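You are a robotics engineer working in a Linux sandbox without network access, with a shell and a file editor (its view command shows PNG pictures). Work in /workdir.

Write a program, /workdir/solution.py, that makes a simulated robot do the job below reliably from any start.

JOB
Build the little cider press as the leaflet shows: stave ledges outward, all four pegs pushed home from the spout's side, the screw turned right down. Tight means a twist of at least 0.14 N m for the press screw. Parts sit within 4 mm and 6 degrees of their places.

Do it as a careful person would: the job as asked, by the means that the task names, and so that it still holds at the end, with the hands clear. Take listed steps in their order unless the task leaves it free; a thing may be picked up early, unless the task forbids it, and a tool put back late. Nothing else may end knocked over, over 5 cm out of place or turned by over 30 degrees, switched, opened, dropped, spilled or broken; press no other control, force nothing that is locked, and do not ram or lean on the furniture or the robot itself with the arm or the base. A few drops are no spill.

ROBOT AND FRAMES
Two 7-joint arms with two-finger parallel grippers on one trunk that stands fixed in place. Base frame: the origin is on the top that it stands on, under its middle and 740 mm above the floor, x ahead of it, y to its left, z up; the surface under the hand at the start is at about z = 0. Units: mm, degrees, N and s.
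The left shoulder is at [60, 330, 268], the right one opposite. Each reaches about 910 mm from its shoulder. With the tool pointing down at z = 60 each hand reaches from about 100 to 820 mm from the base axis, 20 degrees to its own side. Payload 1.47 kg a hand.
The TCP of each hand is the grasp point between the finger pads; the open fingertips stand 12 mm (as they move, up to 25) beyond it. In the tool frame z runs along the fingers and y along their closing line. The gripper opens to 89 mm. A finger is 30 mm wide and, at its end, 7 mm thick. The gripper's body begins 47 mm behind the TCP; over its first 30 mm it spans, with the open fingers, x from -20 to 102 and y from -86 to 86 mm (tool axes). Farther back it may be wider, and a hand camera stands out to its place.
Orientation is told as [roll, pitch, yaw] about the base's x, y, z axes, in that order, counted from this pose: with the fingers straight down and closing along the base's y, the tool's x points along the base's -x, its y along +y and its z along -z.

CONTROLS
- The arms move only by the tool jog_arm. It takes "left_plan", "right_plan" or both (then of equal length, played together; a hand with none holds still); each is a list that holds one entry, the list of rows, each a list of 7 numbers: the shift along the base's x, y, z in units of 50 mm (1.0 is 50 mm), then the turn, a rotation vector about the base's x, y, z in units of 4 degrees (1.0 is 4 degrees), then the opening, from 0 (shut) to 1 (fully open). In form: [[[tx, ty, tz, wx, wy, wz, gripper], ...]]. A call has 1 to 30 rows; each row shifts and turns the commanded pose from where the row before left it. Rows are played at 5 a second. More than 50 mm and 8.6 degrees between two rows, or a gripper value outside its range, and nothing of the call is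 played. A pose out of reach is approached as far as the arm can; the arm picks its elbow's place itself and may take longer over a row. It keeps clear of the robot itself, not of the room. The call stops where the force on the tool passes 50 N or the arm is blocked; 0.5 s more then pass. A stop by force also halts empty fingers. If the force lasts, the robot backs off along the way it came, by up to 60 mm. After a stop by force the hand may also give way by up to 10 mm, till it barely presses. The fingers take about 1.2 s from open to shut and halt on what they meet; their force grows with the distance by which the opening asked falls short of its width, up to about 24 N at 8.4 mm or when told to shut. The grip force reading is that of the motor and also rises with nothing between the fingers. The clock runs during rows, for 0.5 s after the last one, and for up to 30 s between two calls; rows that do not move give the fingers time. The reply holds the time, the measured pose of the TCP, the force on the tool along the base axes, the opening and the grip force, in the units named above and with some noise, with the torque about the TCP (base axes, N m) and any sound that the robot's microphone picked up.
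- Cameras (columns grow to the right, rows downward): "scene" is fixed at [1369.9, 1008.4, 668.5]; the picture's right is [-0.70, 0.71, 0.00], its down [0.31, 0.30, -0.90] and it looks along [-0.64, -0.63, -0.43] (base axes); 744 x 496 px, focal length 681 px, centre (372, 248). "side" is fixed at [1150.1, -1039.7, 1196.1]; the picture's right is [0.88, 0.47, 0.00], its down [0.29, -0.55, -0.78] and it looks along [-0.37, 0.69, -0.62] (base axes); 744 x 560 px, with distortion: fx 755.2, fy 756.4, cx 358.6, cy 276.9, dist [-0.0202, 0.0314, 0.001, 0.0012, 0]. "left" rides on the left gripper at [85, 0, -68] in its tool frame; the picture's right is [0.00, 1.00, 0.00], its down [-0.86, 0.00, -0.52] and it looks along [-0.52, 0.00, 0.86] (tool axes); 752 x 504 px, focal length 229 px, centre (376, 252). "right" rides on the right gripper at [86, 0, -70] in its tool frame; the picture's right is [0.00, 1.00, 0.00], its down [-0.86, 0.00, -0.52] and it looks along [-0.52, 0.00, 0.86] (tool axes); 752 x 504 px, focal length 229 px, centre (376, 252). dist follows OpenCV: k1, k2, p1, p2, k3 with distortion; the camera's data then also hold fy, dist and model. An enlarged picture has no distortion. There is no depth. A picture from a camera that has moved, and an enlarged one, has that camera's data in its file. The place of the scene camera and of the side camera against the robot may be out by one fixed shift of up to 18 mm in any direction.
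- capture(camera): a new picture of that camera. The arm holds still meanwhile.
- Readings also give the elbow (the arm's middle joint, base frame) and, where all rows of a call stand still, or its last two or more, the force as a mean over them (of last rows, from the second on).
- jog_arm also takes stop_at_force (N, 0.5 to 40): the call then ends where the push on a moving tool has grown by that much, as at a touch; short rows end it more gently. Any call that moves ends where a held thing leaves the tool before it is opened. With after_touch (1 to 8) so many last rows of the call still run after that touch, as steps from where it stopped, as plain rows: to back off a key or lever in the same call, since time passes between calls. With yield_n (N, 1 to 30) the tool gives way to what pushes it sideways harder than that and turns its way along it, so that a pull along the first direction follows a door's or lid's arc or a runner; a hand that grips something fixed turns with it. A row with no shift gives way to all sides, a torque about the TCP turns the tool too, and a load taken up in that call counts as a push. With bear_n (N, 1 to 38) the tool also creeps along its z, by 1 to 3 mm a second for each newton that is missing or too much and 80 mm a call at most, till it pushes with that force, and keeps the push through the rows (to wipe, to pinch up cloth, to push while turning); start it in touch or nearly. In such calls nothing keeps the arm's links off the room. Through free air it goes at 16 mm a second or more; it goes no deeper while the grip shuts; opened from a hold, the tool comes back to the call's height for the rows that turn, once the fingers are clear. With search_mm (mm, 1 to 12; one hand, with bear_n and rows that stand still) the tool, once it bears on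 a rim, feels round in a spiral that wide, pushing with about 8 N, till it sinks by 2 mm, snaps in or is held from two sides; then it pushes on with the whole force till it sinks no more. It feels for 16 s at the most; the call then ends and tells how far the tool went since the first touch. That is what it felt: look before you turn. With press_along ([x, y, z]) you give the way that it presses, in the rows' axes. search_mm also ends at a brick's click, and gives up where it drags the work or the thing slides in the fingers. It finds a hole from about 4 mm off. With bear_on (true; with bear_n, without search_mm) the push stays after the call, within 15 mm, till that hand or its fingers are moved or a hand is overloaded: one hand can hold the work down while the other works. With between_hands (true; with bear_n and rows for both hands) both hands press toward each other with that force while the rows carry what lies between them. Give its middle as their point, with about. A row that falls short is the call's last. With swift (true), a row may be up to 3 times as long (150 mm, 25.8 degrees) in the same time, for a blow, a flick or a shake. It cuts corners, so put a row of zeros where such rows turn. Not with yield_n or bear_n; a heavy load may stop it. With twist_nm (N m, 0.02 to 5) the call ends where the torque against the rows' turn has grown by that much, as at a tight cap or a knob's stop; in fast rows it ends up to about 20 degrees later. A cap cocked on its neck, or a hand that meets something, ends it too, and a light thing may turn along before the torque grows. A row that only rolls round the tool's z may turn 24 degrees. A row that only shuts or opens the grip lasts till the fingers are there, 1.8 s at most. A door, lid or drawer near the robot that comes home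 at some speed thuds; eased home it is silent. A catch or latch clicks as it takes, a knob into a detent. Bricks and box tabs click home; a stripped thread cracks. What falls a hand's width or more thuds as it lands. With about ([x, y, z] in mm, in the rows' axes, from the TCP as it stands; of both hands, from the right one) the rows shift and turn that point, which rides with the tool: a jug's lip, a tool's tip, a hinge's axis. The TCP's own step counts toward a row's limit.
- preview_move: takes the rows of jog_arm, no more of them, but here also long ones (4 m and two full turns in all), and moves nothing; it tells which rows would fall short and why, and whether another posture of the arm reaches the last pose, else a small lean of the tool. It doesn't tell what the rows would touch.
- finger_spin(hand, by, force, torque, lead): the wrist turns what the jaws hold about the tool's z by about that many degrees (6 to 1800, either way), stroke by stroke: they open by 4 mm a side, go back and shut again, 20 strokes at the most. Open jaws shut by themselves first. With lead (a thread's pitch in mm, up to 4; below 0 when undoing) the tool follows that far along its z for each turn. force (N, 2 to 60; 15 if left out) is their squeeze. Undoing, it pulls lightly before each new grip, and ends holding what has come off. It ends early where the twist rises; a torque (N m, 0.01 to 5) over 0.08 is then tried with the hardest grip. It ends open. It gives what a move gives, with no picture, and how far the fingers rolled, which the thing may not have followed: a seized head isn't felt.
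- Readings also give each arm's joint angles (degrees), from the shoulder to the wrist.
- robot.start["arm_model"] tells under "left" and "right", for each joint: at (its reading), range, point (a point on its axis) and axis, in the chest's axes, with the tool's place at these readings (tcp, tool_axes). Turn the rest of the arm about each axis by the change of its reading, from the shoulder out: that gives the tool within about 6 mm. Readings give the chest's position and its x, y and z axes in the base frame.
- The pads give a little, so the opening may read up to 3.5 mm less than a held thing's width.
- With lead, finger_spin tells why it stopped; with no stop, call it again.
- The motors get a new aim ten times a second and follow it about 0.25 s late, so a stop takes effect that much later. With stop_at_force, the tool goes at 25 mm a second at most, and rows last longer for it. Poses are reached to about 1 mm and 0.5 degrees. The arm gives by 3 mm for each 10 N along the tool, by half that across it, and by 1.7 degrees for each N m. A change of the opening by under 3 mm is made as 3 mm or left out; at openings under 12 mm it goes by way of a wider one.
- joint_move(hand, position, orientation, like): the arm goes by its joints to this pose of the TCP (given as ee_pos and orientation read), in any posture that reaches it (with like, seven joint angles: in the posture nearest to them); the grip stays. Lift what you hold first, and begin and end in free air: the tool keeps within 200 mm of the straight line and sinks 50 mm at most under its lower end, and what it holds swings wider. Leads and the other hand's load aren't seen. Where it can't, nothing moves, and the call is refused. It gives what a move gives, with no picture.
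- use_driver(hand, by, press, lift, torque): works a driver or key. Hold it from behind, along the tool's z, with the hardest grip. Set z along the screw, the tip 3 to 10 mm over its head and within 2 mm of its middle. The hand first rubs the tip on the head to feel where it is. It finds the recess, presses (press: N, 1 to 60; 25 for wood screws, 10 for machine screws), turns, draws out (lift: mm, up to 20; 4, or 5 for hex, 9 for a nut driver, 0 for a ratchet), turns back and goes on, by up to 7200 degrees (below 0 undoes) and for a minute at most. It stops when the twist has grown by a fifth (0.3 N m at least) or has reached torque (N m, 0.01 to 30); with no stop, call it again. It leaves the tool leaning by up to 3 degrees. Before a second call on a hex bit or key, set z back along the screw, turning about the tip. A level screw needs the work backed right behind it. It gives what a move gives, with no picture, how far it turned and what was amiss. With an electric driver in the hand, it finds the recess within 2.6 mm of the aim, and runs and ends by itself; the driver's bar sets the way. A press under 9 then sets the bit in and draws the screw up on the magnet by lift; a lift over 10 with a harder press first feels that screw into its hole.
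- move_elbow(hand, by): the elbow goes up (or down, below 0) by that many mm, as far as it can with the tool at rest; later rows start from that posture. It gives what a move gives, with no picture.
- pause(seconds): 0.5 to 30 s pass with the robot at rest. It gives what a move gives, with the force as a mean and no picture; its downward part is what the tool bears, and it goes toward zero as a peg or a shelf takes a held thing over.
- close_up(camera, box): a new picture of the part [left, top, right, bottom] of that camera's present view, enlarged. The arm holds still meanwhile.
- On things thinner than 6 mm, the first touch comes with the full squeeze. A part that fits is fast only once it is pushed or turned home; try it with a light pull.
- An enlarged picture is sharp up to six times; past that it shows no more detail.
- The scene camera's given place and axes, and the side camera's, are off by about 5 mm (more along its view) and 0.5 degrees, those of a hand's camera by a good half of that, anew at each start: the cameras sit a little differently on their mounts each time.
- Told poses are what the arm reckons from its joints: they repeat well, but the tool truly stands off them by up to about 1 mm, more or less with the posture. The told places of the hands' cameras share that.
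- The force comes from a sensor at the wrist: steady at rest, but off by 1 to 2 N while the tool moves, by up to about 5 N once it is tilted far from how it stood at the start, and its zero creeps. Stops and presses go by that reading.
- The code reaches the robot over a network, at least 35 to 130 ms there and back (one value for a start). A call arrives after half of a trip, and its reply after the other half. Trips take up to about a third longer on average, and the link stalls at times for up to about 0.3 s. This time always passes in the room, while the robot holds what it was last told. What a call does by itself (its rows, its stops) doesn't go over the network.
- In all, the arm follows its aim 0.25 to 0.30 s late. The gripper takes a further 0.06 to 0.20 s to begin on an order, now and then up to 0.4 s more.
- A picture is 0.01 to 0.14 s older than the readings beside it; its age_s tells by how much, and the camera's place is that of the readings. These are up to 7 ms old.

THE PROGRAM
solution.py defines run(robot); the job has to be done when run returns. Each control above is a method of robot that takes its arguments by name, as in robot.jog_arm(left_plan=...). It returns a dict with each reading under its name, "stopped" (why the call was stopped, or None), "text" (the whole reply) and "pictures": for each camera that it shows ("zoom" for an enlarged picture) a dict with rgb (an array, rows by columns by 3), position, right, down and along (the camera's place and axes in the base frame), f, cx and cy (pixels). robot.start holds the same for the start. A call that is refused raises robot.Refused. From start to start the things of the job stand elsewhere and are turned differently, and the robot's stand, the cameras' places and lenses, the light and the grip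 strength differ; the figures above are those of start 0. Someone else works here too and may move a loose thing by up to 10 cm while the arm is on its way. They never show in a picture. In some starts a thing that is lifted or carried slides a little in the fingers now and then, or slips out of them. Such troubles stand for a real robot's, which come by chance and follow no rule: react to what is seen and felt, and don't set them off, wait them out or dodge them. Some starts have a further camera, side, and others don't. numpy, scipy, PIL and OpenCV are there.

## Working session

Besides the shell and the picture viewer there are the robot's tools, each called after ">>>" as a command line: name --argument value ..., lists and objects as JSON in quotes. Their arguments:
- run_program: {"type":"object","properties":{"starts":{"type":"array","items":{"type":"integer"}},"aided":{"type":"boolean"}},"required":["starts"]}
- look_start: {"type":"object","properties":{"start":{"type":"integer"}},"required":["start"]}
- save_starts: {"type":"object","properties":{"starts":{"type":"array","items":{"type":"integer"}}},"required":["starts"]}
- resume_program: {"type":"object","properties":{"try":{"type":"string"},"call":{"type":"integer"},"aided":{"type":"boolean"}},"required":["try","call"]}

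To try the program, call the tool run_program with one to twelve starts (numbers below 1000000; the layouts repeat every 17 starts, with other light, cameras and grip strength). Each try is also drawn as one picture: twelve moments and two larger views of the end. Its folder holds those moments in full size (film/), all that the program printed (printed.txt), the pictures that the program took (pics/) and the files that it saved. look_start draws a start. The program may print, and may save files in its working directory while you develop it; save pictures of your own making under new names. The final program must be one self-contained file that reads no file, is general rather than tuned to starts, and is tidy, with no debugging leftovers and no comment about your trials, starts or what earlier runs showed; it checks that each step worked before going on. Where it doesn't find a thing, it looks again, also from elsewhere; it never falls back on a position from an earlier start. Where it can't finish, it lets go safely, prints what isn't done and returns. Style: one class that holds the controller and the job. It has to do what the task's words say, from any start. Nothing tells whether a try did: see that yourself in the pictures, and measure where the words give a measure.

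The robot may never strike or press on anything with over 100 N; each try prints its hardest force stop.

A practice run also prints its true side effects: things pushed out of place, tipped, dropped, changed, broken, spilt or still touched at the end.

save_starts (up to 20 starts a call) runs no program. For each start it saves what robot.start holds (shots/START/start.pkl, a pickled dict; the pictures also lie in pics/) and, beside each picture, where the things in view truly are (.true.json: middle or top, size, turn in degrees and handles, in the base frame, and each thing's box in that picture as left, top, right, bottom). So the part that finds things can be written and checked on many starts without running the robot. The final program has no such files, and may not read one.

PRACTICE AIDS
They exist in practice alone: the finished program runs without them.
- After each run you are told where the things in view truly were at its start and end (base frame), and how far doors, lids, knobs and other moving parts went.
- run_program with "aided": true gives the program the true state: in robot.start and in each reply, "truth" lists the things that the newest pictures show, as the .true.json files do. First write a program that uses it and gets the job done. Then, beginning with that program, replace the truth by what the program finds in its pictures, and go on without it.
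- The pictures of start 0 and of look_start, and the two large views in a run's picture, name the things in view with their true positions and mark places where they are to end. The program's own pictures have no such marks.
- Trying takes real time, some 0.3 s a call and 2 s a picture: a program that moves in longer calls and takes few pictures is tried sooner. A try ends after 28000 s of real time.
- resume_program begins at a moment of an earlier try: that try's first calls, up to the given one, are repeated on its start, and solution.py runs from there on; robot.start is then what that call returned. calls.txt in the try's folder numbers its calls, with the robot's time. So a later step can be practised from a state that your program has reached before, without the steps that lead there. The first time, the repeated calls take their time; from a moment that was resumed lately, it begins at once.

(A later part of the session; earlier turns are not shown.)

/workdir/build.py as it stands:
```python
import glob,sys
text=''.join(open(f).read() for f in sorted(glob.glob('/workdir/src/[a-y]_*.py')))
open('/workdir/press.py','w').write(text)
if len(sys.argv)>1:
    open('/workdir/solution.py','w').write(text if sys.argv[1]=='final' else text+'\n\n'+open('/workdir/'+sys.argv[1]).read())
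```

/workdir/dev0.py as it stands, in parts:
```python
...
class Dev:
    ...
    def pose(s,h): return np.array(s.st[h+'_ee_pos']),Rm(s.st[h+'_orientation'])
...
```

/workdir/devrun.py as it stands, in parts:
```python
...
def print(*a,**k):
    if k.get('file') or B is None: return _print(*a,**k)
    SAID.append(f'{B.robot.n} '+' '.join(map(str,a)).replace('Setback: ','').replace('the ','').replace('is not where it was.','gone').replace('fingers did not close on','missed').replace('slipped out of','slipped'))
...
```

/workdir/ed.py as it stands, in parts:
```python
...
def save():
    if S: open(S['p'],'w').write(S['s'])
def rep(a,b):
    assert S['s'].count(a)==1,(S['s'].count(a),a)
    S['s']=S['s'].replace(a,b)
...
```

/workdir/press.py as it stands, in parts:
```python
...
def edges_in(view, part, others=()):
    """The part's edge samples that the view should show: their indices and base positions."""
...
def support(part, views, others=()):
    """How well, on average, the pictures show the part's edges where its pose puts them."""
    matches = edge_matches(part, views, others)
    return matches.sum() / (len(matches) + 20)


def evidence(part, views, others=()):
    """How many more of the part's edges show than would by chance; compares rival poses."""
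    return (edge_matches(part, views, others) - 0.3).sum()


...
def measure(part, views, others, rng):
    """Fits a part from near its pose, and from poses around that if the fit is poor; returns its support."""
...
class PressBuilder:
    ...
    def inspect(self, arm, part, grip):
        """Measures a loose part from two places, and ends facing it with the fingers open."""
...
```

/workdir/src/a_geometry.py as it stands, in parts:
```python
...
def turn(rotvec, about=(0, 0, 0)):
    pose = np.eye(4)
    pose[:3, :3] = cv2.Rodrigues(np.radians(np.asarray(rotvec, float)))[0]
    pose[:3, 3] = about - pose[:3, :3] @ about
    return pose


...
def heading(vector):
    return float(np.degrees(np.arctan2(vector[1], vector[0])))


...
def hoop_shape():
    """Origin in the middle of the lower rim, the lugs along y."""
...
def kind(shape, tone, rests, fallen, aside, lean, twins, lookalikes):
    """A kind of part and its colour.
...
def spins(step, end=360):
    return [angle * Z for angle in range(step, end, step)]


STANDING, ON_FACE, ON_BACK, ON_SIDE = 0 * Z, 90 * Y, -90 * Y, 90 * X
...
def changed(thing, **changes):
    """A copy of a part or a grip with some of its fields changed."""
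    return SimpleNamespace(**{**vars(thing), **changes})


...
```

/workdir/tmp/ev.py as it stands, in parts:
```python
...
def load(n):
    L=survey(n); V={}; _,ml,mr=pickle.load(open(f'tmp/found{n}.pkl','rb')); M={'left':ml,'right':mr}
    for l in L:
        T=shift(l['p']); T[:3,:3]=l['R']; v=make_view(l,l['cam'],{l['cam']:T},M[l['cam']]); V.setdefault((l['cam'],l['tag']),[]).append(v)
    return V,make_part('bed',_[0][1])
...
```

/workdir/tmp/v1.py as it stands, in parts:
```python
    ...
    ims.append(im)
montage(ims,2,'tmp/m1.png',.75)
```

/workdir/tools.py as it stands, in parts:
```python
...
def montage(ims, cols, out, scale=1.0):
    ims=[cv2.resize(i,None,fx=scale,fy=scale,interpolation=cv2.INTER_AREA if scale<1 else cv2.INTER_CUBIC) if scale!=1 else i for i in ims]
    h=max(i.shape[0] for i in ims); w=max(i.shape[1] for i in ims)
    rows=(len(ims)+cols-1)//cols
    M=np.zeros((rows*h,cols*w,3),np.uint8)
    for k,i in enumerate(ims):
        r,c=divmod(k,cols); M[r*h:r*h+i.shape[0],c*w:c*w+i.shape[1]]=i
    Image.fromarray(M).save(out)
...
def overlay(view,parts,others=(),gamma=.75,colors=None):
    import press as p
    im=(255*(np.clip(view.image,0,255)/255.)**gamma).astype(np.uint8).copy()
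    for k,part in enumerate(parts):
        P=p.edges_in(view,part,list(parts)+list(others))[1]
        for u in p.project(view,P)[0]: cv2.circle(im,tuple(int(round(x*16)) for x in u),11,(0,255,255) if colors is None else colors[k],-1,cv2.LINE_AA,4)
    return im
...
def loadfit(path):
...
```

```bash
cd /workdir && sed -n 60,246p src/b_vision.py; cat tools.py | head -50
```

```text
    shown = unhidden(view, points, [other for other in others if other is not part])
    return index[shown], points[shown]


def mottling(part, views, others):
    """The share of the part's plain faces where the pictures show sharp edges."""
    inner = cKDTree(part.shape.points).query(part.shape.skin)[0] > 4
    points, normals = carry(part.pose, part.shape.skin[inner]), part.shape.skin_normals[inner] @ part.pose[:3, :3].T
    marked = [np.zeros(30)]
    for view in views:
        facing = points[(unit(view.pose[:3, 3] - points) * normals).sum(1) > 0.5]
        pixels, depths = project(view, facing[unhidden(view, facing, [part, *others])])
        if len(pixels):
            window = np.ones([2 + int(2.5 * view.lens[0, 0] / depths.mean())] * 2)
            spread = cv2.morphologyEx(np.log(view.image + 15.0), cv2.MORPH_GRADIENT, window)
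            marked.append(spread[tuple(np.int32(pixels + 0.5).T[::-1])].max(1) > 0.4)
    return np.concatenate(marked).mean()


def match_edges(view, points, tangents, reach):
    """Looks across each edge sample, within about reach pixels, for an edge in the picture.

    Returns the directions looked along, the offsets found (pixels) and their weights.
    """
    pixels = project(view, points)[0]
    along = unit(project(view, points + 0.1 * tangents)[0] - pixels)
    across = np.c_[-along[:, 1], along[:, 0]]
    half = np.ceil(max(3, 2.5 * reach))
    offsets = np.arange(-half - 1, half + 1.01, 0.5)
    profile = 0
    for slide in (-1.5, 0, 1.5):
        where = ((pixels + slide * along)[:, None] + offsets[:, None] * across[:, None]).astype(np.float32)
        profile = profile + cv2.remap(view.image, where, None, cv2.INTER_LINEAR,
                                      borderMode=cv2.BORDER_REPLICATE) / 3
    change, offsets = profile[:, 4:] - profile[:, :-4], offsets[2:-2]
    slope = np.linalg.norm(change, axis=2)
    contrast = np.linalg.norm(change / (profile[:, 4:] + profile[:, :-4] + 30), axis=2)
    peak = np.zeros(slope.shape, bool)
    peak[:, 1:-1] = (slope[:, 1:-1] >= slope[:, :-2]) & (slope[:, 1:-1] > slope[:, 2:])
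    merit = (peak * (contrast > 0.012) * contrast / (contrast + 0.05)
             * np.exp(-0.5 * (offsets / reach) ** 2))
    rows, best = np.arange(len(points)), merit.argmax(1).clip(1, len(offsets) - 2)
    before, at, after = (slope[rows, best + k] for k in (-1, 0, 1))
    refinement = 0.25 * (before - after) / np.minimum(before - 2 * at + after, -1e-9)
    return across, offsets[best] + refinement.clip(-0.5, 0.5), merit[rows, best]


def edge_residuals(view, part, index, reach):
    """Per sample: base position, the direction (per mm) it is measured in, error (mm), weight."""
    pose = pose_in(view, part)
    points = carry(pose, part.shape.points[index])
    pixels, depths = project(view, points)
    scale = view.lens[0, 0] / np.median(depths)
    across, offsets, weights = match_edges(view, points, part.shape.tangents[index] @ pose[:3, :3].T,
                                           max(reach * scale, 0.8))
    gradients = np.stack([((project(view, points + 0.01 * axis)[0] - pixels) * across).sum(1)
                          for axis in np.eye(3)], 1) / (0.01 * scale)
    return points, gradients, offsets / scale, weights


def edge_matches(part, views, others):
    """For each edge sample that the views should show, how well they do, from 0 to 1."""
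    shown = [(view, edges_in(view, part, others)[0]) for view in views]
    return np.concatenate([[]] + [edge_residuals(view, part, index, 0.6)[3] for view, index in shown if len(index)])


def support(part, views, others=()):
    """How well, on average, the pictures show the part's edges where its pose puts them."""
    matches = edge_matches(part, views, others)
    return matches.sum() / (len(matches) + 20)


def evidence(part, views, others=()):
    """How many more of the part's edges show than would by chance; compares rival poses."""
    return (edge_matches(part, views, others) - 0.3).sum()


def pivot(part):
    """The frame that a part's errors are told in: its middle, or the pads that hold it."""
    return shift(14 * Z) if part.hand else part.pose @ shift(part.shape.middle)


def fit(views, groups, reaches, others=(), cameras=()):
    """Moves parts, and corrects cameras, until model edges lie on the pictures' edges.

    groups lists (parts, slack) and cameras lists (views, slack); the members of one entry share
    one correction. A slack gives the expected error in own axes: three shifts, three turns.
    """
    slack = np.maximum(np.array([s for _, s in [*groups, *cameras]], float).ravel(), 1e-4)
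    moved = np.zeros(len(slack))
    members = [(g, part) for g, (parts, _) in enumerate(groups) for part in parts]
    blockers = [part for _, part in members] + list(others)
    shown = {}
    for round_, reach in enumerate(reaches):
        jacobians, errors, weights = [], [], []
        pivots = [pivot(parts[0]) for parts, _ in groups]
        for k, (view, (g, part)) in enumerate(itertools.product(views, members)):
            if round_ % 3 == 0:
                shown[k] = edges_in(view, part, blockers)[0]
            if not len(shown[k]):
                continue
            points, gradients, error, weight = edge_residuals(view, part, shown[k], reach)
            jacobian = np.zeros((len(points), len(slack)))
            frames = [(g, view.tools[part.hand] @ pivots[g] if part.hand else pivots[g], 1)]
            frames += [(len(groups) + c, view.pose, -1) for c, (shared, _) in enumerate(cameras)
                       if any(view is member for member in shared)]
            for column, frame, sign in frames:
                turning = np.radians(np.cross(points - frame[:3, 3], gradients))
                jacobian[:, 6 * column:6 * column + 6] = sign * np.c_[gradients @ frame[:3, :3],
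                                                                      turning @ frame[:3, :3]]
            jacobians.append(jacobian)
            errors.append(error)
            weights.append(weight)
        if not jacobians:
            return
        jacobian, error, weight = (np.concatenate(x) for x in (jacobians, errors, weights))
        step = np.zeros(len(slack))
        for _ in range(5):
            robust = weight / (0.3 + reach) ** 2 / (1 + ((error - jacobian @ step) / (0.6 * reach)) ** 2)
            step = np.linalg.solve(jacobian.T @ (jacobian * robust[:, None]) + np.diag(slack ** -2),
                                   jacobian.T @ (robust * error) - moved / slack ** 2)
        moved += step
        motions = [shift(own[:3]) @ turn(own[3:]) for own in step.reshape(-1, 6)]
        for g, part in members:
            part.pose = pivots[g] @ motions[g] @ inverse(pivots[g]) @ part.pose
        for (shared, _), motion in zip(cameras, motions[len(groups):]):
            for view in shared:
                view.pose = view.pose @ motion


# ------------------------------------------------------------------------------ stereo

def smooth_costs(costs, step_cost=0.12, jump_cost=1.6):
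    """Semi-global matching along rows and columns."""
    total = np.zeros_like(costs)
    for axis in (0, 1):
        lines, sums = np.moveaxis(costs, axis, 0), np.moveaxis(total, axis, 0)
        for order in (range(len(lines)), reversed(range(len(lines)))):
            path = np.zeros_like(lines[0])
            for k in order:
                best = np.minimum(path, jump_cost)
                np.minimum(best[:, 1:], path[:, :-1] + step_cost, out=best[:, 1:])
                np.minimum(best[:, :-1], path[:, 1:] + step_cost, out=best[:, :-1])
                path = best + lines[k]
                sums[k] += path
                path -= path.min(1, keepdims=True)
    return total


def stereo(views, top=285.0, levels=120):
    """Points seen in the first view, by sweeping level planes through all the views.

    Each point comes with its colour and with whether it is sure and lies on an edge.
    """
    first = views[0]
    eye, size = first.pose[:3, 3], first.image.shape[1::-1]
    greys = [np.log(view.image @ np.float32([0.35, 0.45, 0.2]) + 12) for view in views]
    details = [cv2.GaussianBlur(g, (0, 0), 0.6) - cv2.GaussianBlur(g, (0, 0), 2.2) for g in greys]
    halve = lambda image: cv2.resize(image, (size[0] // 2, size[1] // 2), interpolation=cv2.INTER_AREA)
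    pool = lambda image: cv2.blur(halve(image), (3, 3))
    back = first.pose[:3, :3] @ np.linalg.inv(first.lens)
    nearness = np.linspace(1 / (eye[2] + 15), 1 / (eye[2] - top), levels)
    energy = pool(details[0] ** 2)
    costs = np.zeros((*energy.shape, levels + 1), np.float32)
    for k, plane in enumerate([1 / (eye[2] + 740), *nearness]):
        mismatch = []
        for view, detail in zip(views[1:], details[1:]):
            warp = (view.lens @ view.pose[:3, :3].T
                    @ (np.eye(3) - np.outer(eye - view.pose[:3, 3], plane * Z)) @ back)
            seen = cv2.warpPerspective(detail, warp, size, flags=cv2.INTER_LINEAR | cv2.WARP_INVERSE_MAP)
            mismatch.append(1 - (2 * pool(seen * details[0]) + 4e-5) / (energy + pool(seen ** 2) + 1e-4))
        costs[..., k] = (0.3 * (np.minimum(mismatch[0], mismatch[2]) + np.minimum(mismatch[1], mismatch[3]))
                         + 0.1 * sum(mismatch))
    best = smooth_costs(costs).argmin(-1)
    within, best = (best > 1) & (best < levels), best.clip(2, levels - 1)
    before, at, after = (np.take_along_axis(costs, best[..., None] + k, -1)[..., 0] for k in (-1, 0, 1))
    exact = best - 1 + np.clip(0.5 * (before - after) / np.maximum(before - 2 * at + after, 1e-6), -0.7, 0.7)
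    drop = 1 / (nearness[0] + exact * (nearness[1] - nearness[0]))
    rows, columns = np.indices(best.shape)
    rays = np.stack([2 * columns + 0.5, 2 * rows + 0.5, np.ones(best.shape)], -1) @ back.T
    points = eye - rays * (drop / rays[..., 2])[..., None]
    sure = within & (cv2.blur(at, (3, 3)) < 0.5)
    cv2.filterSpeckles(patches := np.where(sure, best, 0).astype(np.int16), 0, 40, 2)
    tones = np.uint8(np.clip(45 * np.log(cv2.GaussianBlur(first.image, (0, 0), 0.8) + 12.0), 0, 255))
    edge = halve(cv2.Canny(tones, 7, 14, L2gradient=True)) > 0
    return SimpleNamespace(view=first, views=views, points=points, sure=patches > 0, edge=edge,
                           colours=halve(np.float32(first.image)))
import numpy as np, cv2, pickle, json, glob, os
from PIL import Image
def montage(ims, cols, out, scale=1.0):
    ims=[cv2.resize(i,None,fx=scale,fy=scale,interpolation=cv2.INTER_AREA if scale<1 else cv2.INTER_CUBIC) if scale!=1 else i for i in ims]
    h=max(i.shape[0] for i in ims); w=max(i.shape[1] for i in ims)
    rows=(len(ims)+cols-1)//cols
    M=np.zeros((rows*h,cols*w,3),np.uint8)
    for k,i in enumerate(ims):
        r,c=divmod(k,cols); M[r*h:r*h+i.shape[0],c*w:c*w+i.shape[1]]=i
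    Image.fromarray(M).save(out)
def start(n): return pickle.load(open(f'/workdir/shots/{n}/start.pkl','rb'))
def survey(n):
    L=pickle.load(open(glob.glob(f'/workdir/runs/01[01]_start{34+n}/log.pkl')[0],'rb'))
    for l in L: l['rgb']=cv2.imdecode(l['rgb'],1)
    return L
def truth(n):
    T={}
    for f in glob.glob(f'/workdir/shots/{n%17}/pics/*.true.json'):
        for t in json.load(open(f))['things']: T[(t['name'],tuple(t['centre']))]=t
    return list(T.values())
def overlay(view,parts,others=(),gamma=.75,colors=None):
    import press as p
    im=(255*(np.clip(view.image,0,255)/255.)**gamma).astype(np.uint8).copy()
    for k,part in enumerate(parts):
        P=p.edges_in(view,part,list(parts)+list(others))[1]
        for u in p.project(view,P)[0]: cv2.circle(im,tuple(int(round(x*16)) for x in u),11,(0,255,255) if colors is None else colors[k],-1,cv2.LINE_AA,4)
    return im
def heat(z): return np.ascontiguousarray(cv2.applyColorMap(np.clip((z+15)*255/140,0,255).astype(np.uint8),cv2.COLORMAP_TURBO)[...,::-1])
def loadfit(path):
    import press as p
    from types import SimpleNamespace as NS
    V,(P,O)=pickle.load(open(glob.glob('/workdir/runs/'+path)[0],'rb'))
    views=[NS(**{**v,'image':cv2.GaussianBlur(cv2.imdecode(v['image'],1).astype(np.float32),(0,0),.7)}) for v in V]
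    def mk(name,pose,hand):
        if name in('finger','gripper'): return p.gripper_part(hand,pose if name=='gripper' else 2*abs(pose[1,3]))
        q=p.make_part(name,pose); q.hand=hand; return q
    parts=[mk(n,b,h) for n,a,h,b in P]
    for q,x in zip(parts,P): q.before=x[1]
    others=[mk(*o) for o in O if not any(o[0]==q.name and np.allclose(o[1],q.pose) for q in parts)]
    return views,parts,others
```

```bash
cd /workdir && grep -n "KINDS = " -B14 -A32 src/a_geometry.py | cut -c1-150; cat ed.py ost.py
```

```text
239-    that leave it the same, lookalikes those that nearly do.
240-    """
241-    turns = lambda rotvecs, about=(0, 0, 0): [turn(rotvec, about) for rotvec in rotvecs]
242-    return SimpleNamespace(shape=shape, tone=tone, rests=turns(rests), fallen=turns(fallen), aside=turns(aside),
243-                           lean=lean, twins=turns([0 * Z, *twins], shape.middle * Z),
244-                           lookalikes=turns(lookalikes, shape.middle * Z))
245-
246-
247-def spins(step, end=360):
248-    return [angle * Z for angle in range(step, end, step)]
249-
250-
251-STANDING, ON_FACE, ON_BACK, ON_SIDE = 0 * Z, 90 * Y, -90 * Y, 90 * X
252-LEANING = [angle * axis for angle in (30, 60) for axis in (X, Y)]
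253:KINDS = {
254-    "bed": kind(bed_shape(), "any", [STANDING], [], [], 0.05, [], spins(36)),
255-    "plate": kind(plate_shape(), "any", [STANDING], [20 * Y, 108 * Y], [STANDING], 1, spins(15), []),
256-    "beam": kind(beam_shape(), "light", [STANDING], [ON_SIDE, 20 * Y, 20 * X], [STANDING], 4, spins(180), []),
257-    "upright": kind(upright_shape(), "light", [STANDING, ON_FACE, ON_SIDE, 68 * Y, 68 * X], LEANING,
258-                    [ON_SIDE, -ON_SIDE, ON_FACE, ON_BACK], 0.2, [180 * X, 180 * Y, 180 * Z], [90 * Z]),
259-    "stave": kind(stave_shape(), "light", [STANDING], [ON_FACE, ON_BACK, ON_SIDE, *LEANING],
260-                  [STANDING, ON_FACE, ON_BACK], 0.2, [], [180 * X, 180 * Y, 180 * Z]),
261-    "hoop": kind(hoop_shape(), "dark", [STANDING], [20 * X, 20 * Y], [STANDING], 1, spins(180), spins(10, 180)),
262-    "screw": kind(screw_shape(), "dark", [STANDING], [ON_SIDE, 60 * X], [ON_SIDE, -ON_SIDE], 0.5, spins(180), []),
263-    "peg": kind(peg_shape(), "dark", [ON_FACE], [60 * Y, 120 * Y], [ON_FACE], 1, [], []),
264-}
265-
266-
267-def make_part(name, pose, shape=None):
268-    """A part; in a hand, its pose now and when it was gripped are given in that tool's frame."""
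269-    return SimpleNamespace(name=name, shape=shape or KINDS[name].shape, pose=pose, hand=None,
270-                           gripped=None, source=None, seat=None, home=False, misses=[])
271-
272-
273-def changed(thing, **changes):
274-    """A copy of a part or a grip with some of its fields changed."""
275-    return SimpleNamespace(**{**vars(thing), **changes})
276-
277-
278-def middle(part):
279-    return carry(part.pose, part.shape.middle)
280-
281-
282-def cloud(part):
283-    return carry(part.pose, part.shape.cloud)
"""tiny editing helpers: from ed import *; f('src/e_job.py'); rep(a,b); method(name,new); save()"""
import re
S={}
def f(path):
    save(); S['p']=path; S['s']=open(path).read()
def save():
    if S: open(S['p'],'w').write(S['s'])
def rep(a,b):
    assert S['s'].count(a)==1,(S['s'].count(a),a)
    S['s']=S['s'].replace(a,b)
def method(name,new):
    s=S['s']; m=re.search(r'    def '+name+r'\(.*?(?=\n    def |\n    # -----|\n\ndef |\Z)',s,re.S); assert m,name
    S['s']=s[:m.start()]+(new.strip('\n')+'\n' if new else '')+s[m.end()+(0 if new else 1):]
def func(name,new):
    s=S['s']; m=re.search(r'^def '+name+r'\(.*?(?=\n\n\n|\Z)',s,re.S|re.M); assert m,name
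    S['s']=s[:m.start()]+new.strip('\n')+('\n' if m.end()==len(s) else '')+s[m.end()+(0 if new else 3):]
"""offline access to saved states"""
import glob,pickle
src=open('/workdir/press.py').read()+open('/workdir/dev.py').read()
exec(src)
def state(pat):
    b=load_state(PressBuilder,None,glob.glob('/workdir/runs/'+pat+'.pkl')[0]); return b
```

```bash
cd /workdir && cat > tmp/e1.py <<'E'
from ed import *
f('src/a_geometry.py')
rep('''    "hoop": kind(hoop_shape(), "dark", [STANDING], [20 * X, 20 * Y], [STANDING], 1, spins(180), spins(10, 180)),''',
'''    "hoop": kind(hoop_shape(), "dark", [STANDING], [20 * X, 20 * Y], [STANDING], 1, spins(180),
                 spins(6, 180) + [3 * Z, -3 * Z]),''')
save()
E
./p tmp/e1.py && ./p build.py && cat > tmp/t1.py <<'E'
import glob,time,numpy as np,press as p,tools
rng=np.random.default_rng(0)
for f in sorted(glob.glob('/workdir/runs/035_start*/fit*inspect.pkl')):
    import pickle
    if pickle.load(open(f,'rb'))[1][0][0][0]!='hoop': continue
    V,P,O=tools.loadfit(f.split('runs/')[1]); q=P[0]; a=q.pose; q.pose=q.before
    t=time.time(); s=p.measure(q,V,O,rng)
    ev=[round(p.evidence(p.changed(q,pose=q.pose@p.turn(k*p.Z)),V,O)) for k in (-9,-6,-3,0,3,6,9)]
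    print(f[-32:],round(p.heading(a[:3,0]),1),round(p.heading(q.pose[:3,0]),1),round(s,2),ev,round(time.time()-t,1))
E
./p tmp/t1.py
```

```text
035_start102/fit0361_inspect.pkl 81.2 87.4 0.67 [152, 157, 157, 169, 152, 154, 150] 0.6
035_start102/fit0373_inspect.pkl 81.7 87.6 0.67 [216, 233, 228, 258, 226, 231, 215] 0.7
035_start102/fit0394_inspect.pkl 90.1 95.9 0.71 [193, 204, 202, 237, 201, 204, 192] 0.6
035_start102/fit0403_inspect.pkl 90.1 96.1 0.69 [159, 165, 164, 179, 158, 166, 160] 0.6
035_start102/fit0434_inspect.pkl -84.0 -84.0 0.68 [155, 158, 158, 176, 165, 165, 156] 0.6
035_start103/fit0370_inspect.pkl 85.7 85.7 0.67 [176, 188, 182, 207, 174, 175, 167] 0.6
035_start105/fit0388_inspect.pkl 96.9 96.9 0.72 [187, 203, 201, 236, 200, 208, 196] 0.6
035_start107/fit0359_inspect.pkl 83.6 83.6 0.66 [179, 189, 184, 203, 180, 179, 169] 0.6
035_start108/fit0357_inspect.pkl 94.8 94.8 0.72 [200, 215, 211, 245, 212, 229, 207] 0.6
035_start113/fit0387_inspect.pkl 88.4 88.4 0.69 [193, 204, 198, 214, 198, 205, 195] 0.6
035_start114/fit0361_inspect.pkl 87.0 87.0 0.64 [169, 174, 170, 185, 168, 177, 168] 0.6
035_start115/fit0382_inspect.pkl 91.0 91.0 0.59 [124, 126, 123, 139, 127, 130, 124] 2.3
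035_start118/fit0381_inspect.pkl 90.8 90.8 0.65 [151, 158, 153, 166, 152, 155, 151] 0.6
```

```bash
cd /workdir && ./lx 035_start103 1 22 3 | cut -c1-150; echo; ./lx 035_start108 1 5 5 | cut -c1-200; echo; ./lx 035_start114 1 8 6 | cut -c1-200
```

```text
inspect beam ([494.3,592.0,11.4],[-180.0,-0.2,-0.4]) left grip ([0.0,0.0,29.0],[180.0,0.0,180.0]) 48
fit inspect beam [-0.82 0.34 -0.73 0.46 0.17 -0.04] s0.67/0.72
put beam left cost 1.2 [16]
fit held beam [ 0.25 0.8 5.72 0.15 -0.19 -0.1 ] s0.54/0.67 12s
enter True [-0.27 0.13 0.12 -0.07 -0.12 -0.05]
fit sits beam [ 0.61 -0.44 -0.23 -0.07 0.17 0.08] s0.73/0.77
sits True short -0.1
tate 556 ['peg']
inspect peg ([600.6,478.9,18.8],[-179.6,87.4,0.0]) left grip ([-19.1,-0.0,-15.5],[0.0,90.0,0.0]) 16
fit inspect peg [-4.3 0.14 0.7 0.49 2.67 -0. ] s0.65/0.67
put peg left cost 0.0 [17]
fit held peg [ 0.21 0.45 0.07 -0.09 -0. -0.4 ] s0.63/0.54 4s
enter False [ -0.08 -0.64 -11.45 -0.13 -0.18 0.07]
fit held peg [ 0.21 0.45 0.01 -0.09 -0.1 -0.42] s0.62/0.55 3s
enter False [ -1.86 0.4 -26.27 0.03 0.12 -0.13]
fit held peg [ 0.33 0.42 -0.24 -0.08 -0.19 -0.4 ] s0.60/0.61 3s
enter False [ 0.3 -0.67 -30.6 0.12 0.13 -0.14]
fit held peg [ 0.15 0.4 -0.11 -0.07 -0.21 -0.47] s0.60/0.43 3s
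enter False [ -1.14 0.24 -26.32 -0.24 0.02 0.35]
fit held peg [ 0.08 0.39 -0.07 -0.08 -0.23 -0.44] s0.59/0.43 3s
enter False [ -0.27 0.73 -31.28 0.61 0.1 0.06]
627 survey_again [438. 76. 211.] new [] missing {} 20
EXC the peg did not go into its place
tate 627 ['peg']
put peg left cost 0.5 [18]
fit held peg [ 0.18 0.42 -0.16 -0.08 -0.24 -0.4 ] s0.62/0.46 4s

sits True short 0.2
tate 425 ['hoop']
inspect upright ([514.0,387.4,30.0],[-77.3,14.1,93.6]) right grip ([0.0,17.6,160.2],[90.0,60.0,180.0]) 36
no swing right ([350.0,-480.0,360.0],[-30.0,0.0,180.0]) ([260.1,365.9,76.6],[3.5,-32.5,-163.2])
no swing right ([327.1,-32.5,478.0],[48.1,0.0,180.0]) ([260.1,365.9,76.6],[3.5,-32.5,-163.2])
EXC there is no free way for the right arm
tate 430 ['hoop']
inspect upright ([514.0,387.4,30.0],[-77.3,14.1,93.6]) right grip ([0.0,17.6,160.2],[-90.0,-60.0,180.0]) 36
fit inspect upright [-1.2 0.74 1.77 0.15 0.26 -0.96] s0.70/0.74
put upright right cost 7.7 [12]
fit held upright [ 0.19 -0. 0.27 0.3 0.35 -0.03] s0.64/0.63 3s

fit inspect plate [ 0.46 0.34 0.33 0.08 -0.35 -0. ] s0.62/0.69
put plate left cost 0.0 [11]
fit held plate [ 0.05 0.22 2.68 -0.11 -0.05 -0. ] s0.56/0.45 3s
enter True [ 0.01 -0.85 -1.58 -0. 0.12 -0.03]
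fit sits plate [-0.03 1. 0.43 0.25 -0.04 -0. ] s0.60/0.56
sits True short -1.1
tate 427 ['hoop']
427 aside upright
EXC the upright cannot be gripped
tate 427 ['hoop']
438 survey_again [460. 731. 16.] new [('upright',([359.4,730.3,17.6],[90.3,-2.2,90.4]),(0.62))] missing {} 17
tate 438 ['hoop']
inspect upright ([359.4,730.3,17.6],[90.3,-2.2,90.4]) left grip ([0.0,14.4,37.6],[90.0,-45.0,0.0]) 36
fit inspect upright [-0.95 -1.23 -1.58 -0.24 0.05 -1.93] s0.66/0.65
put upright left cost 10.8 [13]
```

```bash
cd /workdir && ./lg 035_start103 566 680 150 | grep -v "fit held\|joint" | cut -c1-135 | head -75
```

```text
566 l 1100.6 [616.0,478.9,86.9] [0.2,0.1,179.9] F [0.44,0.08,-0.36] T [-0.01,0.08,0.0] g 15.1 
# put peg left cost 0.0 [17]
567 l 1103.6 [615.5,479.1,270.3] [0.2,0.1,179.9] F [-0.04,-0.08,-0.09] T [0.01,0.05,0.01] g 15.1 
569 l 1108.6 [524.6,58.1,231.2] [0.0,-0.1,171.1] F [0.69,-0.16,-0.65] T [0.02,0.07,0.01] g 15.1 
# fit guide beam [ 0.97 -0.29 -0.47 0. -0. -0.09] 0.48
573 l 1112.5 [515.1,60.9,231.4] [0.0,-0.1,170.6] F [0.34,0.07,-0.25] T [0.0,0.07,0.01] g 15.1 
# fit guide beam [ 0.12 0.06 -0.05 0. -0. 0.01] 0.49
575 l 1114.5 [512.7,61.6,230.0] [-0.1,-0.1,170.6] F [0.25,0.08,-0.33] T [0.0,0.05,0.01] g 15.1 
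576 l 1118.2 [484.9,66.8,230.7] [-0.1,-0.2,170.6] F [0.7,-1.2,-0.6] T [0.0,0.06,0.08] g 15.1 ["row 14: F
# enter False [ -0.08 -0.64 -11.45 -0.13 -0.18 0.07]
577 l 1121.7 [533.1,58.9,230.2] [-0.4,0.3,170.5] F [0.31,0.01,-0.24] T [-0.01,0.03,0.01] g 15.1 
578 l 1123.1 [524.8,59.6,230.8] [-0.3,0.3,170.6] F [0.49,0.11,-0.42] T [-0.01,0.09,0.0] g 15.1 
# fit guide beam [ 0.51 0.44 -0.09 0. -0. 0.2 ] 0.48
582 l 1126.7 [515.4,62.1,230.5] [-0.3,0.3,170.6] F [0.37,-0.35,-0.56] T [0.07,0.07,0.01] g 15.1 
# fit guide beam [-0.11 -0.03 0.02 0. -0. -0.02] 0.49
584 l 1128.8 [512.2,62.0,229.0] [-0.3,0.3,170.5] F [0.34,-0.34,-0.43] T [0.07,0.06,0.01] g 15.1 
585 l 1131.7 [499.3,64.0,230.9] [-0.3,0.2,170.6] F [1.0,-1.8,0.6] T [0.05,0.13,0.09] g 15.1 ["row 11: F
# enter False [ -1.86 0.4 -26.27 0.03 0.12 -0.13]
586 l 1134.7 [533.7,59.8,228.9] [-0.3,0.3,170.6] F [0.25,-0.16,-0.22] T [0.04,0.04,0.01] g 15.1 
587 l 1136.1 [525.8,61.1,228.9] [-0.3,0.3,170.5] F [0.3,0.05,-0.73] T [0.01,0.08,0.0] g 15.1 
# fit guide beam [ 0.56 0.53 -0.24 0. 0. -0.13] 0.46
591 l 1139.3 [514.8,63.2,228.5] [-0.3,0.3,170.6] F [0.26,-0.08,-0.59] T [0.02,0.06,0.0] g 15.1 
# fit guide beam [ 0.63 0.19 -0.16 0. 0. 0.09] 0.46
593 l 1141.5 [511.5,63.2,231.5] [-0.3,0.3,170.5] F [0.33,-0.09,-0.45] T [0.03,0.06,0.01] g 15.1 
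594 l 1144.2 [503.0,65.6,231.1] [-0.3,0.3,170.5] F [0.9,-0.3,-0.4] T [0.01,0.07,0.02] g 15.1 ["row 10: F
# enter False [ 0.3 -0.67 -30.6 0.12 0.13 -0.14]
595 l 1147.0 [532.4,60.1,229.8] [0.0,-0.1,170.5] F [0.43,-0.16,-0.5] T [0.04,0.03,0.0] g 15.1 
596 l 1148.4 [524.8,61.2,229.6] [0.0,-0.1,170.5] F [0.3,-0.01,-0.51] T [0.02,0.08,0.01] g 15.1 
# fit guide beam [-0.2 1.3 -0.09 0. 0. -0.83] 0.44
600 l 1151.5 [521.9,59.9,230.7] [0.0,-0.1,169.8] F [0.31,-0.36,-0.48] T [0.08,0.07,0.0] g 15.1 
601 l 1153.0 [511.7,61.8,230.5] [0.0,-0.1,169.8] F [0.58,-0.09,-0.52] T [0.04,0.12,0.01] g 15.1 
# fit guide beam [ 0.17 0.04 -0.04 0. 0. 0.04] 0.45
603 l 1155.1 [508.9,61.3,229.0] [0.0,-0.1,169.8] F [0.4,-0.23,-0.6] T [0.03,0.07,0.01] g 15.1 
604 l 1158.0 [495.5,63.4,231.0] [0.2,0.2,170.0] F [1.1,-1.5,1.0] T [-0.01,0.17,0.09] g 15.1 ["row 11: F
# enter False [ -1.14 0.24 -26.32 -0.24 0.02 0.35]
605 l 1160.9 [529.2,59.8,227.9] [-0.2,-0.1,169.5] F [0.46,0.04,-0.58] T [-0.01,0.05,0.01] g 15.1 
606 l 1162.3 [521.5,61.0,228.5] [-0.2,-0.1,169.5] F [0.26,-0.15,-0.58] T [0.03,0.07,0.0] g 15.1 
# fit guide beam [ 0.45 -0.14 -0.06 0. -0. 0.27] 0.44
610 l 1165.5 [512.8,63.3,228.4] [-0.2,-0.1,169.5] F [0.13,0.09,-0.38] T [0.01,0.01,0.0] g 15.1 
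# fit guide beam [ 0.49 0.05 -0.12 0. -0. 0.15] 0.45
612 l 1167.8 [510.4,65.0,229.5] [-0.2,-0.1,169.5] F [0.3,-0.38,-0.69] T [0.06,0.05,0.01] g 15.1 
613 l 1170.5 [502.0,66.1,230.0] [-0.1,0.3,169.6] F [1.5,-0.3,-0.5] T [0.01,0.03,0.0] g 15.1 ["row 9: F
# enter False [ -0.27 0.73 -31.28 0.61 0.1 0.06]
614 l 1173.3 [529.6,61.2,228.6] [-0.5,0.0,170.1] F [0.29,0.0,-0.6] T [0.01,0.04,0.0] g 15.1 
615 l 1174.7 [522.0,62.2,228.2] [-0.5,0.0,170.1] F [-0.03,-0.08,-0.75] T [0.03,0.0,0.0] g 15.1 
616 l 1179.0 [521.5,62.7,269.8] [-0.5,0.0,170.1] F [0.04,0.13,0.15] T [0.03,0.05,0.01] g 15.1 
618 l 1182.5 [310.1,115.6,343.7] [0.0,12.0,180.0] F [0.24,-0.34,-0.1] T [0.07,0.04,0.01] g 15.1 
620 l 1184.5 [340.3,116.0,343.2] [0.0,12.0,180.0] F [0.63,-0.11,-0.47] T [0.04,0.02,0.01] g 15.1 
622 l 1186.3 [310.0,145.3,343.3] [0.0,12.0,179.9] F [-0.35,0.34,-0.54] T [0.04,-0.01,0.02] g 15.1 
624 l 1188.2 [280.0,115.2,343.8] [0.0,12.0,179.9] F [-0.36,-0.49,-0.6] T [0.02,0.0,0.0] g 15.1 
626 l 1189.9 [310.6,85.4,343.7] [0.0,12.0,180.0] F [0.81,-0.73,-0.3] T [0.03,0.02,0.01] g 15.1 
# 627 survey_again [438. 76. 211.] new [] missing {} 20
# EXC the peg did not go into its place
#state 627 ['peg']
# put peg left cost 0.5 [18]
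629 l 1198.7 [561.2,295.2,230.1] [-0.2,0.2,170.3] F [0.53,-0.04,-0.79] T [0.05,0.1,0.0] g 15.1 
# fit guide beam [-0.99 -0.12 0.1 0. 0. -0.4 ] 0.41
633 l 1202.2 [552.2,295.1,229.9] [-0.2,0.2,169.8] F [0.32,-0.38,-0.65] T [0.08,0.05,0.01] g 15.1 
# fit guide beam [-1.14 -0.19 0.17 0. 0. 0.1 ] 0.44
635 l 1204.2 [548.7,293.6,230.8] [-0.2,0.2,169.8] F [0.14,0.05,0.02] T [-0.01,0.02,0.0] g 15.1 
636 l 1206.9 [540.6,295.5,230.4] [-0.2,0.2,169.8] F [1.1,0.0,-0.3] T [0.0,0.05,0.0] g 15.1 ["row 9: F
# enter False [ -0.2 0.13 -31.23 0.14 -0. -0.04]
637 l 1209.6 [569.1,291.0,229.5] [-0.2,0.2,169.8] F [0.34,-0.07,-0.69] T [0.04,0.03,0.02] g 15.1 
638 l 1211.0 [561.2,292.7,229.3] [-0.2,0.2,169.8] F [0.17,0.02,-0.41] T [0.0,0.04,0.0] g 15.1 
# fit guide beam [-1.94 -0.82 0.39 -0. 0. 0.11] 0.48
642 l 1215.2 [551.1,292.1,229.4] [-0.2,0.2,170.3] F [0.28,-0.15,-0.47] T [0.04,0.05,0.01] g 15.1 
# fit guide beam [ 0.05 -0.08 0.02 0. 0. -0.01] 0.49
644 l 1217.2 [549.2,292.6,229.4] [-0.2,0.2,170.3] F [0.41,0.11,-0.42] T [0.01,0.07,0.0] g 15.1 
645 l 1222.0 [510.1,299.4,230.4] [-0.1,0.1,170.4] F [1.05,-1.11,2.29] T [0.01,0.06,0.05] g 15.1 
# enter True [-1.54 -0.23 0.03 -0.35 -0.02 0.05]
646 l 1223.8 [510.1,299.4,229.3] [-0.1,0.1,170.2] F [0.24,-0.25,0.03] T [0.02,0.01,0.0] g 24.4 
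647 l 1226.5 [510.0,299.7,279.0] [-0.1,0.0,170.2] F [0.19,-0.12,-0.23] T [0.01,0.06,0.0] g 24.4 
# fit sits peg [ 1.67 -0.6 1.93 0.21 -2.12 0. ] s0.44/0.42
# sits True short 16.0
#state 649 ['peg']
```

```bash
cd /workdir && grep "^#" runs/035_start113/log.txt | grep -v "found\|fit guide\|#state" | sed -e 's/np.float64//g' -e 's/, /,/g' -e 's/  */ /g' | cut -c3-170 | awk '/put plate/{p=1} p' | head -90 | cut -c1-150
```

```text
put plate left cost 1.8 [11]
fit held plate [-0.51 -0.3 0.07 0.37 -0.26 -0.01] s0.58/0.48 17s
enter True [-0.77 -0.19 0.51 0.34 0.02 -0.05]
fit sits plate [ 1.12 -1.16 -0.05 -0.32 0.1 0. ] s0.73/0.57
sits True short 0.5
inspect upright ([288.7,504.8,17.7],[-113.6,89.6,125.8]) left grip ([-14.5,0.0,128.4],[0.0,-60.0,180.0]) 30
fit inspect upright [-0.4 0.13 -0.9 -0.07 -0.22 -0.54] s0.68/0.69
put upright left cost 10.7 [13]
fit held upright [-0.44 -0.19 1.53 0.26 0.39 0.18] s0.47/0.44 15s
enter False [-0.09 0.45 29.33 -0.14 -0.23 -0.01]
fit held upright [-1.87 -0.13 0.9 0.18 0.66 0.19] s0.47/0.42 12s
enter False [-0.2 -0.11 28.62 0.08 -0.1 -0.06]
fit held upright [-2.12 -0.25 0.78 0.21 0.4 0.29] s0.46/0.39 19s
enter False [ 0.12 0.29 28.47 0.14 0.26 -0.07]
fit held upright [-2.02 -0.23 0.96 0.17 0.59 0.28] s0.45/0.42 16s
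enter False [ 0.46 -0.11 28.43 0.07 0.07 -0.1 ]
fit held upright [-2.11 -0.21 0.88 0.17 0.49 0.26] s0.45/0.42 14s
enter False [ 0.35 -0.78 28.25 -0.19 -0.14 0.37]
fit held upright [-0.44 -0.15 0.57 0.33 0.15 0.35] s0.45/0.42 15s
enter False [ 0.08 0.11 29.89 -0.09 0.3 -0.09]
fit held upright [-1.93 -0.21 0.73 0.19 0.53 0.29] s0.44/0.43 13s
enter False [ 0.01 -0.01 28.5 0.2 -0.37 -0.08]
fit held upright [-2.67 -0.72 -1.41 0.15 2.5 -0.52] s0.49/0.51 13s
enter False [-0.53 0.26 28.78 -0.25 0.35 0.19]
fit held upright [-1.89 -0.2 1. 0.19 0.65 0.21] s0.45/0.44 25s
enter False [ 0.4 0.47 28.64 0.29 0. -0.31]
fit held upright [-2.11 -0.28 0.91 0.18 0.51 0.32] s0.46/0.42 15s
enter False [-0.03 -0.27 28.4 0.04 -0.16 0.22]
fit held upright [-1.91 -0.28 0.92 0.18 0.59 0.34] s0.46/0.43 12s
enter False [ 0. 0.64 28.6 0.05 -0.14 -0.29]
fit held upright [-2.28 -0.81 -1.45 0.33 2.3 -0.35] s0.46/0.52 12s
enter False [ 0.58 0.34 29.87 -0.14 -0.15 0.19]
fit held upright [-2.01 -0.15 1.05 0.16 0.71 0.19] s0.46/0.41 13s
enter False [-0.11 0.79 28.29 0.39 0.34 -0.18]
fit held upright [-1.97 -0.17 0.74 0.15 0.39 0.25] s0.47/0.42 12s
enter False [-0.45 -0.04 28.94 -0.53 0.14 0.5 ]
fit held upright [-2.01 -0.22 0.87 0.14 0.45 0.28] s0.46/0.41 13s
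enter False [ 0.01 0.66 28.33 0.25 -0.21 -0.22]
fit held upright [-1.96 -0.19 0.92 0.17 0.54 0.26] s0.45/0.46 11s
enter False [ 0.17 0.71 28.36 -0.2 0. 0.32]
fit held upright [-1.96 -0.2 0.87 0.15 0.52 0.25] s0.46/0.44 12s
enter False [-0.03 0.63 28.5 -0.01 0.12 -0.18]
608 survey_again [487. 299. 22.] new [] missing {} 17
EXC the upright did not go into its place
put upright left cost 6.5 [13]
fit held upright [-6.35 -0.92 2.31 -0. 3.5 -0.29] s0.52/0.50 12s
enter False [-0.51 -0.43 29.44 -0.02 -0.1 0.11]
fit held upright [-6.59 -1.03 2.56 0.04 3.5 -0.24] s0.52/0.47 11s
enter False [-0.76 0.06 29.29 0.05 -0.21 0.13]
fit held upright [-5.64 -0.34 3.03 0.52 2.67 0.18] s0.42/0.48 11s
enter False [ 0.15 -0.37 29.71 -0.26 0.12 -0.25]
fit held upright [-5.56 -0.38 3.03 0.44 2.8 0.21] s0.41/0.47 11s
enter False [ 0.67 -0.35 29.59 0.11 -0.11 0.09]
fit held upright [-6.08 -0.94 2.1 0.09 3.28 -0.24] s0.50/0.48 12s
enter False [-0.42 0.52 29.98 0.09 0.31 -0.1 ]
fit held upright [-6.02 -1.03 1.77 0.25 3.03 -0.18] s0.49/0.48 10s
enter False [ 0.66 0.15 29.89 -0.21 -0.14 0.1 ]
fit held upright [-6.29 -1.05 2.03 0.12 3.06 -0.17] s0.50/0.47 12s
enter False [-0.13 0.32 29.81 0.39 -0.08 -0.03]
fit held upright [-5.94 -1.12 1.45 0.4 2.65 -0.03] s0.46/0.46 10s
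enter False [-0.84 0.56 30.21 0.05 0.43 0.11]
fit held upright [-5.6 -0.83 2.97 0.24 3.19 -0.38] s0.46/0.47 11s
enter False [-0.34 0.74 29.54 -0.38 -0.11 -0.29]
fit held upright [-6.06 -1. 2.36 0.24 3.39 -0.33] s0.52/0.48 11s
enter False [-0.17 0.44 29.83 0.22 -0.12 0.2 ]
fit held upright [-5.54 -0.96 1.86 0.23 3.24 -0.14] s0.48/0.48 11s
enter False [-1.7 0.23 27.49 0.05 -0.07 0.07]
fit held upright [-6.17 -1.21 1.88 0.32 2.81 -0.09] s0.50/0.48 11s
enter False [ 0.37 -0.09 29.87 0.14 0.06 0.16]
fit held upright [-6.21 -0.92 2.01 0.12 3.03 -0.27] s0.50/0.49 11s
enter False [-0.01 -0.18 29.62 -0.17 -0.06 0. ]
fit held upright [-6.02 -0.98 2.02 0.26 3.08 -0.28] s0.50/0.48 10s
enter False [ 0.06 0.13 30.02 -0.04 -0.11 0.19]
fit held upright [-6.27 -1.02 2.09 0.21 2.98 -0.28] s0.51/0.49 11s
enter False [ 0.34 -0.01 29.57 -0.07 -0.01 -0.35]
fit held upright [-6.14 -1.19 2.43 0.34 3.13 -0.2 ] s0.50/0.48 11s
enter False [-1.38 -0.19 26.34 -0.03 0.03 0.24]
fit held upright [-4.7 -0.22 4.01 0.32 0.82 0.36] s0.43/0.42 11s
enter False [-0.12 0.26 29.27 0.24 -0.06 -0.04]
776 survey_again [487. 299. 22.] new [] missing {} 14
EXC the upright did not go into its place
776 aside upright
put upright left cost 9.1 ([148.6,538.6,17.7],[45.0,90.0,0.0])
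EXC the upright slipped out of the left hand
790 survey_again [245. 633. 176.] new [('upright',([155.0,527.7,18.9],[-15.4,-89.9,-114.4]),(0.71))] missing {} 13
inspect upright ([155.0,527.7,18.9],[-15.4,-89.9,-114.4]) left grip ([12.8,0.0,101.0],[0.0,-90.0,0.0]) 30
fit inspect upright [-0.81 -0.37 1.32 -0.05 0.03 -0.25] s0.64/0.61
put upright left cost 14.1 [13]
fit held upright [-0.82 -0.78 -0.64 -0.36 -0.23 -0.1 ] s0.73/0.55 2s
enter False [ 0.15 0.36 -25.96 0.06 0.06 -0.03]
```

```bash
cd /workdir && ls runs/035_start113/ | grep held | sed -n 13,17p; ls runs/035_start113/ | grep held | sed -n 30,32p; ./lg 035_start113 435 470 140 | grep -v joint | cut -c1-140 | head -40
```

```text
fit0365_held.pkl
fit0374_held.pkl
fit0398_held.pkl
fit0422_held.pkl
fit0447_held.pkl
fit0564_held.pkl
fit0573_held.pkl
fit0582_held.pkl
435 l 925.4 [210.9,636.9,74.6] [-0.3,-30.1,-59.0] F [-0.34,0.37,-0.22] T [-0.01,0.01,-0.03] g 39.4 
# fit inspect upright [-0.4 0.13 -0.9 -0.07 -0.22 -0.54] s0.68/0.69
437 l 927.6 [211.1,633.4,71.7] [0.2,-29.8,-59.3] F [-0.4,0.26,0.16] T [-0.02,-0.07,0.0] g 39.4 
438 l 930.7 [223.5,614.3,32.9] [0.2,-29.9,-59.3] F [-0.4,0.44,0.24] T [-0.07,-0.01,-0.03] g 39.4 
439 l 932.7 [223.6,614.4,33.1] [0.2,-29.8,-59.3] F [-0.22,0.61,0.51] T [-0.06,-0.03,-0.01] g 30.0 
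440 l 934.8 [223.9,614.7,41.0] [0.2,-29.8,-59.3] F [-0.26,0.31,-1.19] T [-0.02,-0.01,-0.02] g 30.0 
441 l 937.6 [224.2,614.7,77.3] [0.2,-29.8,-59.3] F [-0.44,0.36,-1.15] T [-0.04,-0.03,-0.01] g 30.0 
# put upright left cost 10.7 [13]
442 l 941.4 [223.7,614.6,300.5] [0.2,-30.0,-59.5] F [-0.63,-0.07,-0.44] T [-0.07,-0.06,-0.01] g 30.0 
444 l 947.8 [486.6,313.9,221.0] [0.0,60.0,92.0] F [-0.03,0.52,-1.63] T [-0.05,-0.02,-0.02] g 30.0 
# fit guide bed [-1.16 1.11 -0.43 0. -0. -0.39] 0.68
# fit held upright [-0.44 -0.19 1.53 0.26 0.39 0.18] s0.47/0.44 15s
448 l 963.4 [486.3,314.1,186.0] [0.8,59.8,92.2] F [-0.08,0.43,-1.64] T [-0.07,-0.01,-0.01] g 30.0 
# fit guide bed [-0.08 -0.11 0.13 0. -0. -0.02] 0.67
450 l 965.5 [486.8,315.0,182.5] [0.8,59.7,92.2] F [-0.08,0.4,-1.45] T [-0.07,-0.02,-0.01] g 30.0 
451 l 967.2 [487.1,314.8,180.8] [0.8,59.8,92.2] F [-0.1,0.5,0.0] T [-0.07,-0.02,-0.02] g 30.0 ["row 5: F
# enter False [-0.09 0.45 29.33 -0.14 -0.23 -0.01]
452 l 970.8 [485.9,313.4,229.2] [0.4,59.2,91.8] F [-0.15,0.37,-1.51] T [-0.1,-0.02,-0.01] g 30.0 
453 l 972.8 [485.3,314.3,221.2] [0.4,59.2,91.9] F [0.01,0.44,-1.28] T [0.01,-0.01,-0.01] g 30.0 
# fit guide bed [ 0.28 0.26 -0.09 0. -0. 0.06] 0.68
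# fit held upright [-1.87 -0.13 0.9 0.18 0.66 0.19] s0.47/0.42 12s
457 l 985.4 [485.6,312.9,185.6] [0.4,59.2,91.9] F [-0.06,0.54,-1.22] T [0.01,-0.02,-0.01] g 30.0 
# fit guide bed [-0.05 -0.04 -0.02 0. -0. -0.03] 0.68
459 l 987.5 [486.5,312.3,184.3] [0.3,59.2,91.8] F [0.05,0.49,-1.34] T [-0.03,0.01,-0.08] g 30.0 
460 l 989.5 [485.9,312.9,181.0] [0.3,59.4,91.8] F [0.0,0.3,0.4] T [-0.09,-0.01,-0.03] g 30.0 ["row 6: F
# enter False [-0.2 -0.11 28.62 0.08 -0.1 -0.06]
461 l 993.1 [486.1,312.3,230.4] [0.4,59.2,91.8] F [-0.39,0.32,-1.38] T [-0.02,-0.03,0.02] g 30.0 
462 l 994.5 [486.3,312.5,221.8] [0.4,59.2,91.9] F [-0.11,0.52,-1.35] T [-0.03,-0.02,0.01] g 30.0 
# fit guide bed [ 0.13 0.03 -0.09 0. -0. 0.01] 0.69
# fit held upright [-2.12 -0.25 0.78 0.21 0.4 0.29] s0.46/0.39 19s
466 l 1015.8 [486.5,312.1,186.4] [0.4,59.2,91.9] F [-0.27,0.45,-1.48] T [-0.06,-0.04,0.02] g 30.0 
# fit guide bed [-0.21 -0.02 0.06 0.01 -0. -0.01] 0.69
468 l 1018.0 [485.8,312.5,184.1] [0.4,59.2,91.8] F [-0.18,0.61,-1.18] T [0.0,-0.03,0.01] g 30.0 
469 l 1019.9 [486.1,312.7,181.0] [0.4,59.3,91.9] F [-0.2,0.6,0.5] T [-0.07,0.0,-0.03] g 30.0 ["row 6: F
# enter False [ 0.12 0.29 28.47 0.14 0.26 -0.07]
470 l 1023.5 [485.8,313.0,230.9] [0.9,59.6,92.3] F [-0.21,0.49,-1.32] T [-0.04,-0.03,-0.01] g 30.0 
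```

```bash
cd /workdir && cat > tmp/t2.py <<'E'
import numpy as np,press as p,tools,glob,sys
ims=[]
for f in sys.argv[1:]:
    V,P,O=tools.loadfit(f)
    for v in V:
        ims.append(tools.overlay(v,P,O))
        print(f,v.image.shape,p.support(P[0],[v],O),len(p.edges_in(v,P[0],O)[0]))
tools.montage(ims,2,'tmp/m1.png',0.9)
E
./p tmp/t2.py '035_start113/fit0447_held*' '035_start113/fit0456_held*'
```

```text
035_start113/fit0447_held* (504, 752, 3) 0.46660067558362295 262
035_start113/fit0447_held* (496, 744, 3) 0.5739266126291506 237
035_start113/fit0456_held* (504, 752, 3) 0.4652329600547221 262
035_start113/fit0456_held* (496, 744, 3) 0.5317101949382351 222
```

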